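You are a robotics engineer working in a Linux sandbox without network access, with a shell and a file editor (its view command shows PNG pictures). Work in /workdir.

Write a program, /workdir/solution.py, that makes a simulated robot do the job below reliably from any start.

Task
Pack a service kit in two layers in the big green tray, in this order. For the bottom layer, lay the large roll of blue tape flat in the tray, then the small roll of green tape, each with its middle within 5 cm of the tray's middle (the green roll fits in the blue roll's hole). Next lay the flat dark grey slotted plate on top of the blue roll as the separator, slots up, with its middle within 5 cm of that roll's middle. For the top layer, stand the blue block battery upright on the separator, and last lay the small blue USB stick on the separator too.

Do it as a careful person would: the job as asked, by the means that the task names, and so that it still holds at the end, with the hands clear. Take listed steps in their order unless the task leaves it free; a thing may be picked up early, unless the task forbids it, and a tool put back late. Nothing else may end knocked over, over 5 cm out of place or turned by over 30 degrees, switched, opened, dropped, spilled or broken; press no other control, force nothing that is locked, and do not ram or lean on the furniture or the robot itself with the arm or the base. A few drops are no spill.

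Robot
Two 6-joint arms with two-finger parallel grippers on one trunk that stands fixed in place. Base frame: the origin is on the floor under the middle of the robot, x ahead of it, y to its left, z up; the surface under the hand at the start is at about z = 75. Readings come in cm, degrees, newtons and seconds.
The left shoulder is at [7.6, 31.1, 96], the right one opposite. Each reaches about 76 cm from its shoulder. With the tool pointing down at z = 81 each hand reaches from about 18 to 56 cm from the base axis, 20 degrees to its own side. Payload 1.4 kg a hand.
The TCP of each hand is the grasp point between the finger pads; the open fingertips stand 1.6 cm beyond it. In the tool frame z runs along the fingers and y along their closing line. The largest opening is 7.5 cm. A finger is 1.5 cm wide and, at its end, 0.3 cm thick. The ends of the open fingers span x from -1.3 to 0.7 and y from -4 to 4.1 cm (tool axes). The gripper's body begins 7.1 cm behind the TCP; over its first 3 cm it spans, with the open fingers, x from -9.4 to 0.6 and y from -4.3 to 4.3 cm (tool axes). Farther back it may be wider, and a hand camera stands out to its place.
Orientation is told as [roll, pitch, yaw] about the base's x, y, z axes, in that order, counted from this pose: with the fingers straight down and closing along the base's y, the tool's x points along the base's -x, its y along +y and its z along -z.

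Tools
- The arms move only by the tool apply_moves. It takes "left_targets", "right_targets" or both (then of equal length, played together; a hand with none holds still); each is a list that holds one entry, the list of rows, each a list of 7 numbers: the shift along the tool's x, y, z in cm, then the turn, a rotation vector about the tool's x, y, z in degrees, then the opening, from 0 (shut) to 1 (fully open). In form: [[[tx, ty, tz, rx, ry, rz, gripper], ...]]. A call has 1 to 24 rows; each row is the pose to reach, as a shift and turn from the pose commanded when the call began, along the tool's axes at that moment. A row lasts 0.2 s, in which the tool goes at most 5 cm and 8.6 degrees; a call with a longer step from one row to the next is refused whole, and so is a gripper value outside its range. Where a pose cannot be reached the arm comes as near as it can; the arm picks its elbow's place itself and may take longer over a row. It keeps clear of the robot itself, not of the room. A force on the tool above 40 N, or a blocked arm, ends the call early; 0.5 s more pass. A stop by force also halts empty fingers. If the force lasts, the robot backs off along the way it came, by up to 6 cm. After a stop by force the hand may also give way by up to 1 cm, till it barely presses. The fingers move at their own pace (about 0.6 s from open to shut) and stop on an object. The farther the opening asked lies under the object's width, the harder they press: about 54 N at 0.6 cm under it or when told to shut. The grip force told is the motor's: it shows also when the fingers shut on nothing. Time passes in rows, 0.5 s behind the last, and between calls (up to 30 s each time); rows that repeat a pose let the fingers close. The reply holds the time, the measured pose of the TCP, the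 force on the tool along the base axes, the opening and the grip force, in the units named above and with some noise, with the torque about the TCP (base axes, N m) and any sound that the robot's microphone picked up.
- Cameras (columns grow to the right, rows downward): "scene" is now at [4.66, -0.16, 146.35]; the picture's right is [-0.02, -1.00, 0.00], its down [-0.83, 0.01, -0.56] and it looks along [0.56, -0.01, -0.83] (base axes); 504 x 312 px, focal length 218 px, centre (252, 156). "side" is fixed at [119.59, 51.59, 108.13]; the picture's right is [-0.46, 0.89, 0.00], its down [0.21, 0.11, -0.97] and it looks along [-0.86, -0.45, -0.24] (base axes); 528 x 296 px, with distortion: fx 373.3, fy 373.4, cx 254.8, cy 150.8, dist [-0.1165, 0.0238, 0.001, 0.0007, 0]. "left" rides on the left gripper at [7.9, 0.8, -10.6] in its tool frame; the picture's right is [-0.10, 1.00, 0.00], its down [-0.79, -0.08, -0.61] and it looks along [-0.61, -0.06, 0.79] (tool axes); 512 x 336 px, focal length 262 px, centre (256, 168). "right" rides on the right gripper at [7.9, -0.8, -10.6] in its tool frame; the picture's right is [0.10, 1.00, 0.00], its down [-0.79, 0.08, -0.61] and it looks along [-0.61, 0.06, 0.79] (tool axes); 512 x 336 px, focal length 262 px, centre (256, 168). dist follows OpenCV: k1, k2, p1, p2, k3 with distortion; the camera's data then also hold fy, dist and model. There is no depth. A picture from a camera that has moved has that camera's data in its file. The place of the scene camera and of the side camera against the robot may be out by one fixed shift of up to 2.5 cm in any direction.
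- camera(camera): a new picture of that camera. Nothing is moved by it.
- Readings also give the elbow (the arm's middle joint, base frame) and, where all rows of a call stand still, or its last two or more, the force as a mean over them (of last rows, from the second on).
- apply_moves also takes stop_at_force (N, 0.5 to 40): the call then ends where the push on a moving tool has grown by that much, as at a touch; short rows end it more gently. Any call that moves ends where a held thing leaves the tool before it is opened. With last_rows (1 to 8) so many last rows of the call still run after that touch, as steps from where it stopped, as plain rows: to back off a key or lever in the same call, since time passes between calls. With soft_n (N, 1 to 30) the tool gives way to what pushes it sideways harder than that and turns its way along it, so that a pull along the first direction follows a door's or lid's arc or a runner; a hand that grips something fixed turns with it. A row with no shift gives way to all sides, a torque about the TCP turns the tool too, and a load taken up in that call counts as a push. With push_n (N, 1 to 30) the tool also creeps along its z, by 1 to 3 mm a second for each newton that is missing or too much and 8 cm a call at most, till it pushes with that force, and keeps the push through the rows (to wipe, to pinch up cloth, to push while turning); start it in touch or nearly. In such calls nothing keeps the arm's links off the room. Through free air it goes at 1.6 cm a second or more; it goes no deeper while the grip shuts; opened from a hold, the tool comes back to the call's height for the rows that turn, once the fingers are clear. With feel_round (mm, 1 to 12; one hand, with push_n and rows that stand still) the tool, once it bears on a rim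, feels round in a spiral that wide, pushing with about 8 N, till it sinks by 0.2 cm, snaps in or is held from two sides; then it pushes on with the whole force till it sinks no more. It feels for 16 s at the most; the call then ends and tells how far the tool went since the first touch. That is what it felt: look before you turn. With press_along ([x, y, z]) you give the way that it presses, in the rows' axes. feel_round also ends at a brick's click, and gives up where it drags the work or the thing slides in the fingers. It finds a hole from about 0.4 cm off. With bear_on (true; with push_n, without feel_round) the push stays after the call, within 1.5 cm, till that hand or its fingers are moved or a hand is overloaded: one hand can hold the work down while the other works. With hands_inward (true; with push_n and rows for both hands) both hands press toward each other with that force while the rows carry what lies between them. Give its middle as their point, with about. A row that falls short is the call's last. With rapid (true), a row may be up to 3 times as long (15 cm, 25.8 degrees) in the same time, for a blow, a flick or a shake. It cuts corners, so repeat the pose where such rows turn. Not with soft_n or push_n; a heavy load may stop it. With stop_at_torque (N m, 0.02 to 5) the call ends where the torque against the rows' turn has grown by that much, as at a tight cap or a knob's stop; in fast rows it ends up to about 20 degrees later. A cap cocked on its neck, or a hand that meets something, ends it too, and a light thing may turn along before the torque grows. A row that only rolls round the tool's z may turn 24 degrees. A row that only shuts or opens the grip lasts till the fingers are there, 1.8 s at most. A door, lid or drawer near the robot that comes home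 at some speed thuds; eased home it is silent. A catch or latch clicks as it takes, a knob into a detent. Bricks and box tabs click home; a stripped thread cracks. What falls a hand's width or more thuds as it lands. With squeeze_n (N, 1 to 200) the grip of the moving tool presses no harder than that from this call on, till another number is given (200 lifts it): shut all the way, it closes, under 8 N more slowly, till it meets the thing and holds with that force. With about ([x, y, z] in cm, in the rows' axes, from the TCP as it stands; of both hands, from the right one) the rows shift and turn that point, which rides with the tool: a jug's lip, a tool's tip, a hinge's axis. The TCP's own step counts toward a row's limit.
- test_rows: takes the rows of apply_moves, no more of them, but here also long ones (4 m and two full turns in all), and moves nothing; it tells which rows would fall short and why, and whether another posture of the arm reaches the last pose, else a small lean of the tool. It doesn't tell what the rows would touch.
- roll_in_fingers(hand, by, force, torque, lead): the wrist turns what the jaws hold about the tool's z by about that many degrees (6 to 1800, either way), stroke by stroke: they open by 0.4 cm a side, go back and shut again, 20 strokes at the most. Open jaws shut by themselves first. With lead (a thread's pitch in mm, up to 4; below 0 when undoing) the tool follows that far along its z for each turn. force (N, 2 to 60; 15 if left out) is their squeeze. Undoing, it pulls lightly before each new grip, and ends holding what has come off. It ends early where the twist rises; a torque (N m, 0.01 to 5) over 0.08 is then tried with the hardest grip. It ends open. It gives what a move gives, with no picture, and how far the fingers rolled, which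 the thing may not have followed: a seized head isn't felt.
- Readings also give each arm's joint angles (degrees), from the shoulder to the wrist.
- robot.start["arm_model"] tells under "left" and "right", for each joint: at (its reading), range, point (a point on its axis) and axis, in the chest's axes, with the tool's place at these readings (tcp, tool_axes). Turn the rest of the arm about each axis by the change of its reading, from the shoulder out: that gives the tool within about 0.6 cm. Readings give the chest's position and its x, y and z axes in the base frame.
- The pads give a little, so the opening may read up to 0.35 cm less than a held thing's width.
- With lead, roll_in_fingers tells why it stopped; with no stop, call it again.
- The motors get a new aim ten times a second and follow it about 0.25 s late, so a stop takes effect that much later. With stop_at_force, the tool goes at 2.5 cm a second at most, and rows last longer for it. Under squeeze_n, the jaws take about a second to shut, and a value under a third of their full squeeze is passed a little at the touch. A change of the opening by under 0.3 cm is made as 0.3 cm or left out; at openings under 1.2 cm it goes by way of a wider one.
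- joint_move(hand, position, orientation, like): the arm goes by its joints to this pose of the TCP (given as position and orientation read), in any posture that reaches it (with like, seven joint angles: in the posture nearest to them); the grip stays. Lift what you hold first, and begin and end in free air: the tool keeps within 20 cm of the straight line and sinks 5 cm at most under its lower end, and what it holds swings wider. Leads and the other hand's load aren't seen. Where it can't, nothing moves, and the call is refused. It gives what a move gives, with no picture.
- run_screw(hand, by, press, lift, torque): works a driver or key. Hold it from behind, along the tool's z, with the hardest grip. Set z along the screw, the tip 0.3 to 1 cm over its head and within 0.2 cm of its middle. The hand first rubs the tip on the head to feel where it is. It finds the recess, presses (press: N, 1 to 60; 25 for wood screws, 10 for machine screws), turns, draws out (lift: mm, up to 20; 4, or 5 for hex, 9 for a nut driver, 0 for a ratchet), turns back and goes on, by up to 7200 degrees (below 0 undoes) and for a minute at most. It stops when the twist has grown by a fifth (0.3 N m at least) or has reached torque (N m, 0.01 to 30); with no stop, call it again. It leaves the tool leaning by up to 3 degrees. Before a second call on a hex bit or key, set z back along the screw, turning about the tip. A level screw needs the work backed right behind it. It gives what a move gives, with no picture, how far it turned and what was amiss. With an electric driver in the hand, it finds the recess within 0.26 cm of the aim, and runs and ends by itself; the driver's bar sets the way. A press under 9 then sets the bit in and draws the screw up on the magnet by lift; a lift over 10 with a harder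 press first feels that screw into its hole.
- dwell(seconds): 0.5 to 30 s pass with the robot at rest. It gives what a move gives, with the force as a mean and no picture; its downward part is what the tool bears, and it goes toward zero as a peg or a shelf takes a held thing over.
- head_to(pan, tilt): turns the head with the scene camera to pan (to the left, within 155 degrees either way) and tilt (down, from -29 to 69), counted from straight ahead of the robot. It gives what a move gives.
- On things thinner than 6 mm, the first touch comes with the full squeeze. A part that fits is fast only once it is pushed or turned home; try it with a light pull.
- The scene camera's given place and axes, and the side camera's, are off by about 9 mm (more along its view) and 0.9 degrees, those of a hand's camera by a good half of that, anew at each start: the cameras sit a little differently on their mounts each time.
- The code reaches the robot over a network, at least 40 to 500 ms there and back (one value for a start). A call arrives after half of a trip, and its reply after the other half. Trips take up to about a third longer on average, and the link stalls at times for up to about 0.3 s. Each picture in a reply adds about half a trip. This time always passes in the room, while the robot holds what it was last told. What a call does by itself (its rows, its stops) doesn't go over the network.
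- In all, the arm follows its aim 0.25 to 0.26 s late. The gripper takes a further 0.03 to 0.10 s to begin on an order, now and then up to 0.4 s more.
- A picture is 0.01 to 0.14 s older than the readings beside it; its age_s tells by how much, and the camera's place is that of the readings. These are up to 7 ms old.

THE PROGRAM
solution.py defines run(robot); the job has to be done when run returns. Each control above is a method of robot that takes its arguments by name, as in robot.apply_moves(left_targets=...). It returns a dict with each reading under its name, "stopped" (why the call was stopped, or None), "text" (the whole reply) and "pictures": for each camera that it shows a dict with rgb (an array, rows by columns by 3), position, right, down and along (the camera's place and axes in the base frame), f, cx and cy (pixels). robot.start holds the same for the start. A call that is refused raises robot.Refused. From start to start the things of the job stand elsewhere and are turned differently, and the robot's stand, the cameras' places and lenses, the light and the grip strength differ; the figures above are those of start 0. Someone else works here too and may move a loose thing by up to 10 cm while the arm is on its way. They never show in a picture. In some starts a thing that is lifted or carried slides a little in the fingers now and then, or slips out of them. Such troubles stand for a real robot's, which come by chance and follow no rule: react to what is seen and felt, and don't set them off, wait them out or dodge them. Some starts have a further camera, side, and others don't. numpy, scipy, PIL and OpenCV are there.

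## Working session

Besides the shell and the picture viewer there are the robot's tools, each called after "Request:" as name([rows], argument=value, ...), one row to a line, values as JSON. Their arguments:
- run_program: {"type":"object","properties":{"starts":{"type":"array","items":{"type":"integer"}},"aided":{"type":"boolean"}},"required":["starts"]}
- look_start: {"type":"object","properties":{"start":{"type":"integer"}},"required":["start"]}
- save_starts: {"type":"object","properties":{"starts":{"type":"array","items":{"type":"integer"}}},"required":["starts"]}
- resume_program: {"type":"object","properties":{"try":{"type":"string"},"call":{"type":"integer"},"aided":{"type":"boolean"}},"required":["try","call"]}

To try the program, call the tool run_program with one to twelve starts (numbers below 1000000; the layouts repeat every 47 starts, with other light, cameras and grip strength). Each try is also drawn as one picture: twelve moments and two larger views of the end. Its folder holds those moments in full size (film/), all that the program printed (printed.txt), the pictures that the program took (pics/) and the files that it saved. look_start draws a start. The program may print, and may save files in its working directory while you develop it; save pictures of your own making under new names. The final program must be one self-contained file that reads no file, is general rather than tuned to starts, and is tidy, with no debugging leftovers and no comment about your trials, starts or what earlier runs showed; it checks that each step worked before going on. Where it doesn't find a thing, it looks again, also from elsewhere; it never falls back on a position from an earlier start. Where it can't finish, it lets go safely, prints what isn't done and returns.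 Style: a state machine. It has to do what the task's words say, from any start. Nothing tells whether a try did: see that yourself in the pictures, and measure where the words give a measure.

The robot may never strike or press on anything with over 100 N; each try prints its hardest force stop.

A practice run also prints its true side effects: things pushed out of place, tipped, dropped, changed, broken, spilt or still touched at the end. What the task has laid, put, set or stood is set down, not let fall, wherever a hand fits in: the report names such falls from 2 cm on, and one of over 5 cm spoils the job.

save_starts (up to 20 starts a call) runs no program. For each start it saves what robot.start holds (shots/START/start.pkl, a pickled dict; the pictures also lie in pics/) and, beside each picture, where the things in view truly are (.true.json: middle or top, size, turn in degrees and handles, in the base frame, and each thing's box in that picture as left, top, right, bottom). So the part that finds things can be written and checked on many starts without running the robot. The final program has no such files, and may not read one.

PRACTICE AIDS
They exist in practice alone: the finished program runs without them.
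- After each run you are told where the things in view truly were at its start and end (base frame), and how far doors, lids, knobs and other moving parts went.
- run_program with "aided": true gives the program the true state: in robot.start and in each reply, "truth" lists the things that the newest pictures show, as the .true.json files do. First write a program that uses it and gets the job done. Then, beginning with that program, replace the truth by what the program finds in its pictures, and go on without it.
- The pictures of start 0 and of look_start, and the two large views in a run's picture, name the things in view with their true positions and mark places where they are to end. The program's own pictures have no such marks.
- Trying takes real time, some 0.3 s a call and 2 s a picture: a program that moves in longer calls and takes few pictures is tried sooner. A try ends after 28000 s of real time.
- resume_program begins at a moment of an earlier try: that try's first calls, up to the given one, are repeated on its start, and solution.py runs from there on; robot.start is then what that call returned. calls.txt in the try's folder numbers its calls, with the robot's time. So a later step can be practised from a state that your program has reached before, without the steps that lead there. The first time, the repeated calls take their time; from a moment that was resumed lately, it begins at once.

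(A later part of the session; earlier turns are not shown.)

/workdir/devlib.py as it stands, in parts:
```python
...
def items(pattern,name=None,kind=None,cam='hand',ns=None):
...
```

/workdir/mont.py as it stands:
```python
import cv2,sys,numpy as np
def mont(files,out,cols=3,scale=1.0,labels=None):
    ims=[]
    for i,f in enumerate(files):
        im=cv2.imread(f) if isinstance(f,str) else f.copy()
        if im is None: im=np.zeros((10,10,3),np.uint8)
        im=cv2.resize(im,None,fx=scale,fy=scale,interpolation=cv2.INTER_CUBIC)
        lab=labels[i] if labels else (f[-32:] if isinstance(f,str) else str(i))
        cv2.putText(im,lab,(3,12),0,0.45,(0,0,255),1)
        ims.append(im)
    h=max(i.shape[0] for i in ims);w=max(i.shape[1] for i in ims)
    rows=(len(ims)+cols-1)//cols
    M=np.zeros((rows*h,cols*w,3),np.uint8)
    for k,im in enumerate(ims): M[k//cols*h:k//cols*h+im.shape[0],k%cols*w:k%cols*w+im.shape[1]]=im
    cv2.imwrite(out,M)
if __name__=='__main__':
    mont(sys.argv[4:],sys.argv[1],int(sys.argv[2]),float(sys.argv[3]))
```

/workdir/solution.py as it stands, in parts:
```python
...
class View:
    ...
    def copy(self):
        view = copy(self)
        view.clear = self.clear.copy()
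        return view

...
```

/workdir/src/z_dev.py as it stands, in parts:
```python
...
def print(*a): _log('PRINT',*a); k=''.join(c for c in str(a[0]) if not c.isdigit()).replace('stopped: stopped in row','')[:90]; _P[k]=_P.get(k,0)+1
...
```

Request:
run_program(starts=[1034,1035,1036,1037,1038,1039,1040,1041,1042,1043,1044,1045])

```text
start 1034: the program ran to its end; ended at 388 s after 264 calls; force stops 0; side effects: none; picture: runs/038_start1034/film.png
truly, at the start (base frame, cm): masking tape middle [52.3, 47.5, 76.2], turned -169.0 degrees; pass crate top [45.0, 14.5, 75.4], turned 84.0 degrees; insulating tape middle [40.3, 42.5, 75.9], turned -85.0 degrees; memory tray middle [37.6, -22.4, 75.5], turned 97.0 degrees; block battery middle [52.6, -27.1, 77.4], turned 144.0 degrees; usb stick middle [65.0, -21.8, 75.4], turned 137.0 degrees; pass tray middle [45.0, 14.5, 78.5], turned 84.0 degrees; bench brush middle [60.0, -33.0, 76.7], turned -90.0 degrees
truly, at the end (base frame, cm): masking tape middle [43.6, 12.7, 76.6], turned 140.0 degrees; pass crate top [45.0, 14.5, 75.4], turned 84.0 degrees; insulating tape middle [43.3, 12.4, 76.3], turned -138.0 degrees; memory tray middle [44.1, 12.1, 78.4], turned 32.0 degrees; block battery middle [44.6, 14.9, 81.3], turned -149.0 degrees; usb stick middle [41.8, 11.4, 79.4], turned -88.0 degrees; pass tray middle [45.0, 14.5, 78.5], turned 84.0 degrees; bench brush middle [60.0, -33.0, 76.7], turned -90.0 degrees; lot book middle [60.5, -47.0, 75.3], turned -90.0 degrees
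truly, parts that move: parts scale tare button slides from 0 (shut) to 2 (open) mm: -0 at the start, -0 to -0 on the way, -0 at the end

start 1035: the program ran to its end; ended at 464 s after 278 calls; force stops 0; side effects: none; picture: runs/038_start1035/film.png
truly, at the start (base frame, cm): masking tape middle [54.4, 27.2, 76.2], turned 92.0 degrees; pass crate top [48.5, -1.9, 75.4], turned -95.0 degrees; insulating tape middle [40.3, 29.0, 75.9], turned 29.0 degrees; memory tray middle [38.4, -44.3, 75.5], turned -177.0 degrees; block battery middle [63.2, -35.1, 77.4], turned -131.0 degrees; usb stick middle [69.3, -27.9, 75.4], turned -118.0 degrees; pass tray middle [48.5, -1.9, 78.5], turned -95.0 degrees; bench brush middle [60.0, -43.0, 76.7], turned -90.0 degrees
truly, at the end (base frame, cm): masking tape middle [48.1, -2.3, 76.6], turned 103.0 degrees; pass crate top [48.5, -1.9, 75.4], turned -95.0 degrees; insulating tape middle [47.9, -2.6, 76.3], turned -5.0 degrees; memory tray middle [47.9, -2.5, 78.4], turned -148.0 degrees; block battery middle [48.4, 0.2, 81.3], turned -147.0 degrees; usb stick middle [45.9, -4.2, 79.4], turned -35.0 degrees; bench brush middle [60.0, -43.0, 76.7], turned -90.0 degrees; lot book middle [60.5, -57.0, 75.3], turned -90.0 degrees
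slotted plate, grasp: it is no longer where it was
USB stick, verify: it needs another look

start 1036: the program ran to its end; ended at 395 s after 253 calls; force stops 0; side effects: none; picture: runs/038_start1036/film.png
truly, at the start (base frame, cm): masking tape middle [71.8, 30.5, 76.2], turned -115.0 degrees; pass crate top [48.1, 3.7, 75.4], turned -8.0 degrees; insulating tape middle [43.3, 33.9, 75.9], turned 29.0 degrees; memory tray middle [42.8, -23.3, 75.5], turned 88.0 degrees; block battery middle [56.7, -35.1, 77.4], turned 127.0 degrees; usb stick middle [73.7, -20.7, 75.4], turned 179.0 degrees; pass tray middle [48.1, 3.7, 78.5], turned -8.0 degrees
truly, at the end (base frame, cm): masking tape middle [47.0, 3.1, 76.6], turned -154.0 degrees; pass crate top [48.1, 3.7, 75.4], turned -8.0 degrees; insulating tape middle [46.9, 3.6, 76.3], turned -14.0 degrees; memory tray middle [47.4, 3.2, 78.4], turned 36.0 degrees; block battery middle [50.9, 3.8, 81.3], turned -145.0 degrees; usb stick middle [45.2, 3.8, 79.4], turned -144.0 degrees; bench brush middle [65.0, -38.0, 76.7], turned -90.0 degrees
USB stick, verify: it needs another look

start 1037: the program ran to its end; ended at 558 s after 304 calls; force stops 0; side effects: none; picture: runs/038_start1037/film.png
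truly, at the start (base frame, cm): masking tape middle [63.8, 45.2, 76.2], turned -76.0 degrees; pass crate top [50.1, 4.7, 75.4], turned 12.0 degrees; insulating tape middle [43.4, 34.0, 75.9], turned 26.0 degrees; memory tray middle [39.9, -37.8, 75.5], turned -157.0 degrees; block battery middle [54.1, -35.0, 77.4], turned -93.0 degrees; usb stick middle [75.4, -32.1, 75.4], turned 87.0 degrees; pass tray middle [50.1, 4.7, 78.5], turned 12.0 degrees; bench brush middle [65.0, -38.0, 76.7], turned -90.0 degrees
truly, at the end (base frame, cm): masking tape middle [48.8, 3.0, 76.6], turned -129.0 degrees; pass crate top [50.1, 4.7, 75.4], turned 12.0 degrees; insulating tape middle [48.8, 3.3, 76.3], turned -9.0 degrees; memory tray middle [49.9, 2.4, 78.4], turned -168.0 degrees; block battery middle [52.9, 5.0, 81.3], turned -47.0 degrees; usb stick middle [49.5, 2.9, 79.4], turned 123.0 degrees; bench brush middle [65.0, -38.0, 76.7], turned -90.0 degrees
truly, parts that move: parts scale tare button slides from 0 (shut) to 2 (open) mm: -0 at the start, -0 to -0 on the way, -0 at the end

start 1038: the program ran to its end; ended at 530 s after 291 calls; force stops 0; side effects: none; picture: runs/038_start1038/film.png
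truly, at the start (base frame, cm): masking tape middle [60.9, 39.4, 76.2], turned 88.0 degrees; pass crate top [51.0, 12.0, 75.4], turned 177.0 degrees; insulating tape middle [44.9, 48.3, 75.9], turned 2.0 degrees; memory tray middle [43.7, -30.5, 75.5], turned 163.0 degrees; block battery middle [63.8, -9.7, 77.4], turned -35.0 degrees; usb stick middle [74.5, -9.9, 75.4], turned 97.0 degrees; pass tray middle [51.0, 12.0, 78.5], turned 177.0 degrees; bench brush middle [60.0, -33.0, 76.7], turned -90.0 degrees
truly, at the end (base frame, cm): masking tape middle [49.3, 10.7, 76.6], turned 57.0 degrees; pass crate top [51.0, 12.0, 75.4], turned 177.0 degrees; insulating tape middle [49.0, 10.5, 76.3], turned -45.0 degrees; memory tray middle [49.8, 9.9, 78.4], turned -122.0 degrees; block battery middle [49.8, 13.3, 81.3], turned -32.0 degrees; usb stick middle [51.7, 8.1, 79.4], turned 172.0 degrees; bench brush middle [60.0, -33.0, 76.7], turned -90.0 degrees; lot book middle [60.5, -47.0, 75.3], turned -90.0 degrees

start 1039: the program ran to its end; ended at 432 s after 294 calls; force stops 0; side effects: none; picture: runs/038_start1039/film.png
truly, at the start (base frame, cm): masking tape middle [57.9, 39.9, 76.2], turned -128.0 degrees; pass crate top [51.4, 10.5, 75.4], turned 178.0 degrees; insulating tape middle [37.9, 35.0, 75.9], turned 84.0 degrees; memory tray middle [41.4, -31.6, 75.5], turned 176.0 degrees; block battery middle [55.0, -28.3, 77.4], turned -157.0 degrees; usb stick middle [73.6, -16.6, 75.4], turned -21.0 degrees; pass tray middle [51.4, 10.5, 78.5], turned 178.0 degrees
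truly, at the end (base frame, cm): masking tape middle [49.8, 9.5, 76.6], turned -155.0 degrees; pass crate top [51.4, 10.5, 75.4], turned 178.0 degrees; insulating tape middle [49.5, 9.2, 76.3], turned 54.0 degrees; memory tray middle [50.1, 9.2, 78.4], turned -132.0 degrees; block battery middle [52.5, 9.4, 81.3], turned -132.0 degrees; usb stick middle [47.8, 10.0, 79.4], turned 10.0 degrees; bench brush middle [65.0, -38.0, 76.7], turned -90.0 degrees

start 1040: the program ran to its end; ended at 445 s after 309 calls; force stops 0; side effects: none; picture: runs/038_start1040/film.png
truly, at the start (base frame, cm): masking tape middle [56.3, 32.7, 76.2], turned -84.0 degrees; pass crate top [37.0, 5.0, 75.4], turned -90.0 degrees; insulating tape middle [35.0, 31.2, 75.9], turned 114.0 degrees; memory tray middle [38.6, -32.2, 75.5], turned -130.0 degrees; block battery middle [54.6, -12.8, 77.4], turned 103.0 degrees; usb stick middle [67.9, -16.3, 75.4], turned 87.0 degrees; pass tray middle [37.0, 5.0, 78.5], turned -90.0 degrees; bench brush middle [55.0, -38.0, 76.7], turned -90.0 degrees
truly, at the end (base frame, cm): masking tape middle [36.9, 5.2, 76.6], turned -130.0 degrees; pass crate top [37.0, 5.0, 75.4], turned -90.0 degrees; insulating tape middle [36.6, 5.1, 76.3], turned 71.0 degrees; memory tray middle [37.7, 4.5, 78.4], turned -131.0 degrees; block battery middle [41.0, 5.7, 81.3], turned 141.0 degrees; usb stick middle [39.5, 3.1, 79.4], turned 146.0 degrees; bench brush middle [55.0, -38.0, 76.7], turned -90.0 degrees; lot book middle [55.5, -52.0, 75.3], turned -90.0 degrees

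start 1041: the program ran to its end; ended at 421 s after 257 calls; force stops 0; side effects: none; picture: runs/038_start1041/film.png
truly, at the start (base frame, cm): masking tape middle [52.0, 32.2, 76.2], turned -136.0 degrees; pass crate top [45.8, 0.6, 75.4], turned 179.0 degrees; insulating tape middle [33.2, 24.4, 75.9], turned -38.0 degrees; memory tray middle [38.4, -36.7, 75.5], turned 135.0 degrees; block battery middle [56.4, -23.0, 77.4], turned -100.0 degrees; usb stick middle [59.9, -22.6, 75.4], turned -88.0 degrees; pass tray middle [45.8, 0.6, 78.5], turned 179.0 degrees; bench brush middle [60.0, -43.0, 76.7], turned -90.0 degrees
truly, at the end (base frame, cm): masking tape middle [45.7, 0.5, 76.6], turned 178.0 degrees; pass crate top [45.8, 0.6, 75.4], turned 179.0 degrees; insulating tape middle [45.2, 0.4, 76.3], turned -69.0 degrees; memory tray middle [46.1, -0.4, 78.4], turned -138.0 degrees; block battery middle [47.1, 3.1, 81.3], turned -47.0 degrees; usb stick middle [43.4, -1.4, 79.4], turned 157.0 degrees; bench brush middle [60.0, -43.0, 76.7], turned -90.0 degrees; lot book middle [60.5, -57.0, 75.3], turned -90.0 degrees

start 1042: the program ran to its end; ended at 378 s after 277 calls; force stops 0; side effects: none; picture: runs/038_start1042/film.png
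truly, at the start (base frame, cm): masking tape middle [59.1, 33.4, 76.2], turned -179.0 degrees; pass crate top [57.2, 7.2, 75.4], turned -1.0 degrees; insulating tape middle [36.4, 29.7, 75.9], turned 51.0 degrees; memory tray middle [48.3, -27.8, 75.5], turned -108.0 degrees; block battery middle [51.4, -13.2, 77.4], turned -94.0 degrees; usb stick middle [65.2, -22.3, 75.4], turned -95.0 degrees; pass tray middle [57.2, 7.2, 78.5], turned -1.0 degrees; bench brush middle [65.0, -33.0, 76.7], turned -90.0 degrees
truly, at the end (base frame, cm): masking tape middle [55.2, 5.5, 76.6], turned 134.0 degrees; pass crate top [57.2, 7.2, 75.4], turned -1.0 degrees; insulating tape middle [55.5, 5.8, 76.3], turned 18.0 degrees; memory tray middle [55.4, 5.3, 78.4], turned -122.0 degrees; block battery middle [57.5, 5.4, 81.3], turned -148.0 degrees; usb stick middle [54.0, 2.5, 79.4], turned -54.0 degrees

start 1043: the program ran to its end; ended at 385 s after 277 calls; force stops 0; side effects: none; picture: runs/038_start1043/film.png
truly, at the start (base frame, cm): masking tape middle [65.4, 29.5, 76.2], turned -84.0 degrees; pass crate top [44.0, -1.3, 75.4], turned 163.0 degrees; insulating tape middle [41.4, 29.7, 75.9], turned 135.0 degrees; memory tray middle [37.8, -40.1, 75.5], turned -159.0 degrees; block battery middle [52.5, -28.0, 77.4], turned 138.0 degrees; usb stick middle [70.5, -28.0, 75.4], turned -121.0 degrees; pass tray middle [44.0, -1.3, 78.5], turned 163.0 degrees
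truly, at the end (base frame, cm): masking tape middle [44.3, -1.5, 76.6], turned -131.0 degrees; pass crate top [44.0, -1.3, 75.4], turned 163.0 degrees; insulating tape middle [44.6, -1.1, 76.3], turned 86.0 degrees; memory tray middle [44.9, -1.7, 78.4], turned -143.0 degrees; block battery middle [46.0, 1.4, 81.3], turned -144.0 degrees; usb stick middle [41.9, -3.3, 79.4], turned 149.0 degrees; bench brush middle [60.0, -43.0, 76.7], turned -90.0 degrees; lot book middle [60.5, -57.0, 75.3], turned -90.0 degrees
truly, parts that move: parts scale tare button slides from 0 (shut) to 2 (open) mm: -0 at the start, -0 to -0 on the way, -0 at the end

start 1044: the program ran to its end; ended at 348 s after 236 calls; force stops 0; side effects: none; picture: runs/038_start1044/film.png
truly, at the start (base frame, cm): masking tape middle [53.0, 44.4, 76.2], turned 49.0 degrees; pass crate top [46.5, 1.9, 75.4], turned 169.0 degrees; insulating tape middle [39.6, 26.9, 75.9], turned -68.0 degrees; memory tray middle [46.2, -30.8, 75.5], turned -179.0 degrees; block battery middle [55.1, -25.6, 77.4], turned -64.0 degrees; usb stick middle [63.3, -25.5, 75.4], turned 119.0 degrees; pass tray middle [46.5, 1.9, 78.5], turned 169.0 degrees; bench brush middle [60.0, -38.0, 76.7], turned -90.0 degrees
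truly, at the end (base frame, cm): masking tape middle [45.2, 1.2, 76.6], turned -6.0 degrees; pass crate top [46.5, 1.9, 75.4], turned 169.0 degrees; insulating tape middle [44.7, 1.0, 76.3], turned -94.0 degrees; memory tray middle [45.9, 0.9, 78.4], turned -137.0 degrees; block battery middle [49.5, 2.0, 81.3], turned -47.0 degrees; usb stick middle [48.2, -0.7, 79.4], turned 151.0 degrees; bench brush middle [60.0, -38.0, 76.7], turned -90.0 degrees; lot book middle [60.5, -52.0, 75.3], turned -90.0 degrees
truly, parts that move: parts scale tare button slides from 0 (shut) to 2 (open) mm: -0 at the start, -0 to -0 on the way, -0 at the end

start 1045: the program ran to its end; ended at 401 s after 259 calls; force stops 0; side effects: none; picture: runs/038_start1045/film.png
truly, at the start (base frame, cm): masking tape middle [55.1, 35.9, 76.2], turned 166.0 degrees; pass crate top [41.5, 5.8, 75.4], turned -96.0 degrees; insulating tape middle [39.7, 32.0, 75.9], turned -178.0 degrees; memory tray middle [31.9, -29.9, 75.5], turned 130.0 degrees; block battery middle [54.2, -20.0, 77.4], turned 164.0 degrees; usb stick middle [62.5, -19.0, 75.4], turned -152.0 degrees; pass tray middle [41.5, 5.8, 78.5], turned -96.0 degrees; bench brush middle [55.0, -38.0, 76.7], turned -90.0 degrees
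truly, at the end (base frame, cm): masking tape middle [41.4, 5.7, 76.6], turned 116.0 degrees; pass crate top [41.5, 5.8, 75.4], turned -96.0 degrees; insulating tape middle [41.0, 5.3, 76.3], turned 133.0 degrees; memory tray middle [41.6, 5.6, 78.4], turned -147.0 degrees; block battery middle [43.3, 9.0, 81.3], turned 123.0 degrees; usb stick middle [39.4, 3.8, 79.4], turned -77.0 degrees; bench brush middle [55.0, -38.0, 76.7], turned -90.0 degrees; lot book middle [55.5, -52.0, 75.3], turned -90.0 degrees; pass tray middle [41.5, 5.8, 78.5], turned -96.0 degrees
slotted plate, grasp: it is no longer where it was
```

```bash
cd /workdir && python3 - <<'E'
import numpy as np,glob,cv2
from mont import mont
# tray, blue, green, plate(+yaw), battery, stick: true end places as reported
D={1034:[(45,14.5),(43.6,12.7),(43.3,12.4),(44.1,12.1,32),(44.6,14.9),(41.8,11.4)],
1035:[(48.5,-1.9),(48.1,-2.3),(47.9,-2.6),(47.9,-2.5,-148),(48.4,.2),(45.9,-4.2)],
1036:[(48.1,3.7),(47,3.1),(46.9,3.6),(47.4,3.2,36),(50.9,3.8),(45.2,3.8)],
1037:[(50.1,4.7),(48.8,3),(48.8,3.3),(49.9,2.4,-168),(52.9,5),(49.5,2.9)],
1038:[(51,12),(49.3,10.7),(49,10.5),(49.8,9.9,-122),(49.8,13.3),(51.7,8.1)],
1039:[(51.4,10.5),(49.8,9.5),(49.5,9.2),(50.1,9.2,-132),(52.5,9.4),(47.8,10)],
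1040:[(37,5),(36.9,5.2),(36.6,5.1),(37.7,4.5,-131),(41,5.7),(39.5,3.1)],
1041:[(45.8,.6),(45.7,.5),(45.2,.4),(46.1,-.4,-138),(47.1,3.1),(43.4,-1.4)],
1042:[(57.2,7.2),(55.2,5.5),(55.5,5.8),(55.4,5.3,-122),(57.5,5.4),(54,2.5)],
1043:[(44,-1.3),(44.3,-1.5),(44.6,-1.1),(44.9,-1.7,-143),(46,1.4),(41.9,-3.3)],
1044:[(46.5,1.9),(45.2,1.2),(44.7,1),(45.9,.9,-137),(49.5,2),(48.2,-.7)],
1045:[(41.5,5.8),(41.4,5.7),(41,5.3),(41.6,5.6,-147),(43.3,9),(39.4,3.8)]}
d=lambda a,b:np.hypot(a[0]-b[0],a[1]-b[1])
for s,(t,b,g,p,ba,st) in D.items():
    a=np.radians(p[2]); R=np.array([[np.cos(a),np.sin(a)],[-np.sin(a),np.cos(a)]])
    print(s,f'blue {d(t,b):.1f} green {d(t,g):.1f} plate {d(p,b):.1f}','on plate (half 6 x 11.3):',(R@np.subtract(ba,p[:2])).round(1),(R@np.subtract(st,p[:2])).round(1))
fs=[sorted(glob.glob(f'runs/038_start{s}/pics/*_right.png')+glob.glob(f'runs/038_start{s}/pics/*_left.png'))[-1] for s in D]
mont([cv2.imread(f)[:200,96:416].copy() for f in fs],'v/a.png',4,1.2,[str(s) for s in D])
E
cmp solution.py runs/038_start1045/solution.py && cmp solution.py runs/036_start1014/solution.py && echo "final file is the one tried"; grep -c "DEV ONLY\|pickle\|open(" solution.py
```

```text
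1034 blue 2.3 green 2.7 plate 0.8 on plate (half 6 x 11.3): [1.9 2.1] [-2.3  0.6]
1035 blue 0.6 green 0.9 plate 0.3 on plate (half 6 x 11.3): [-1.9 -2. ] [2.6 0.4]
1036 blue 1.3 green 1.2 plate 0.4 on plate (half 6 x 11.3): [ 3.2 -1.6] [-1.4  1.8]
1037 blue 2.1 green 1.9 plate 1.3 on plate (half 6 x 11.3): [-3.5 -1.9] [ 0.3 -0.6]
1038 blue 2.1 green 2.5 plate 0.9 on plate (half 6 x 11.3): [-2.9 -1.8] [0.5 2.6]
1039 blue 1.9 green 2.3 plate 0.4 on plate (half 6 x 11.3): [-1.8  1.6] [ 0.9 -2.2]
1040 blue 0.2 green 0.4 plate 1.1 on plate (half 6 x 11.3): [-3.1  1.7] [-0.1  2.3]
1041 blue 0.1 green 0.6 plate 1.0 on plate (half 6 x 11.3): [-3.1 -1.9] [ 2.7 -1.1]
1042 blue 2.6 green 2.2 plate 0.3 on plate (half 6 x 11.3): [-1.2  1.7] [3.1 0.3]
1043 blue 0.4 green 0.6 plate 0.6 on plate (half 6 x 11.3): [-2.7 -1.8] [ 3.4 -0.5]
1044 blue 1.5 green 2.0 plate 0.8 on plate (half 6 x 11.3): [-3.4  1.7] [-0.6  2.7]
1045 blue 0.1 green 0.7 plate 0.2 on plate (half 6 x 11.3): [-3.3 -1.9] [2.8 0.3]
final file is the one tried
0
```

View /workdir/v/a.png

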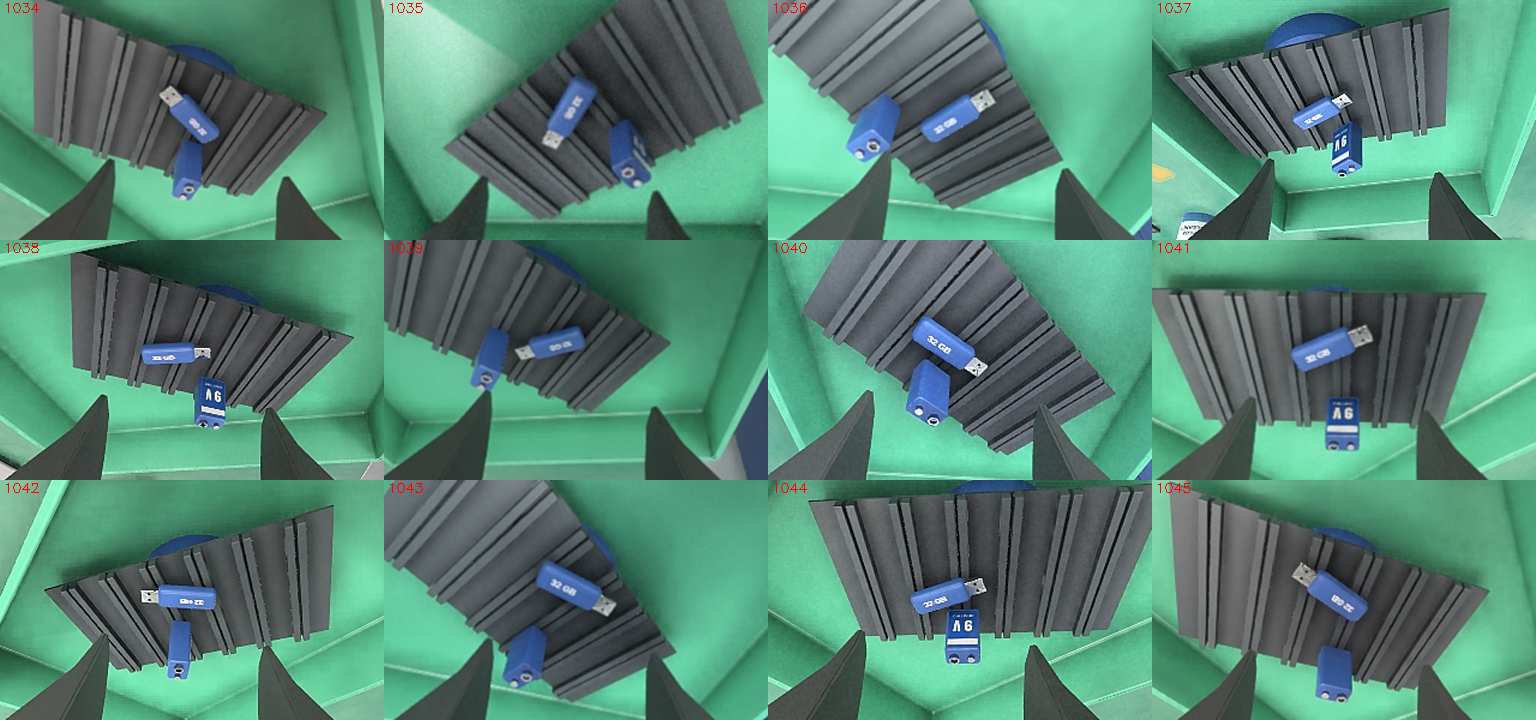

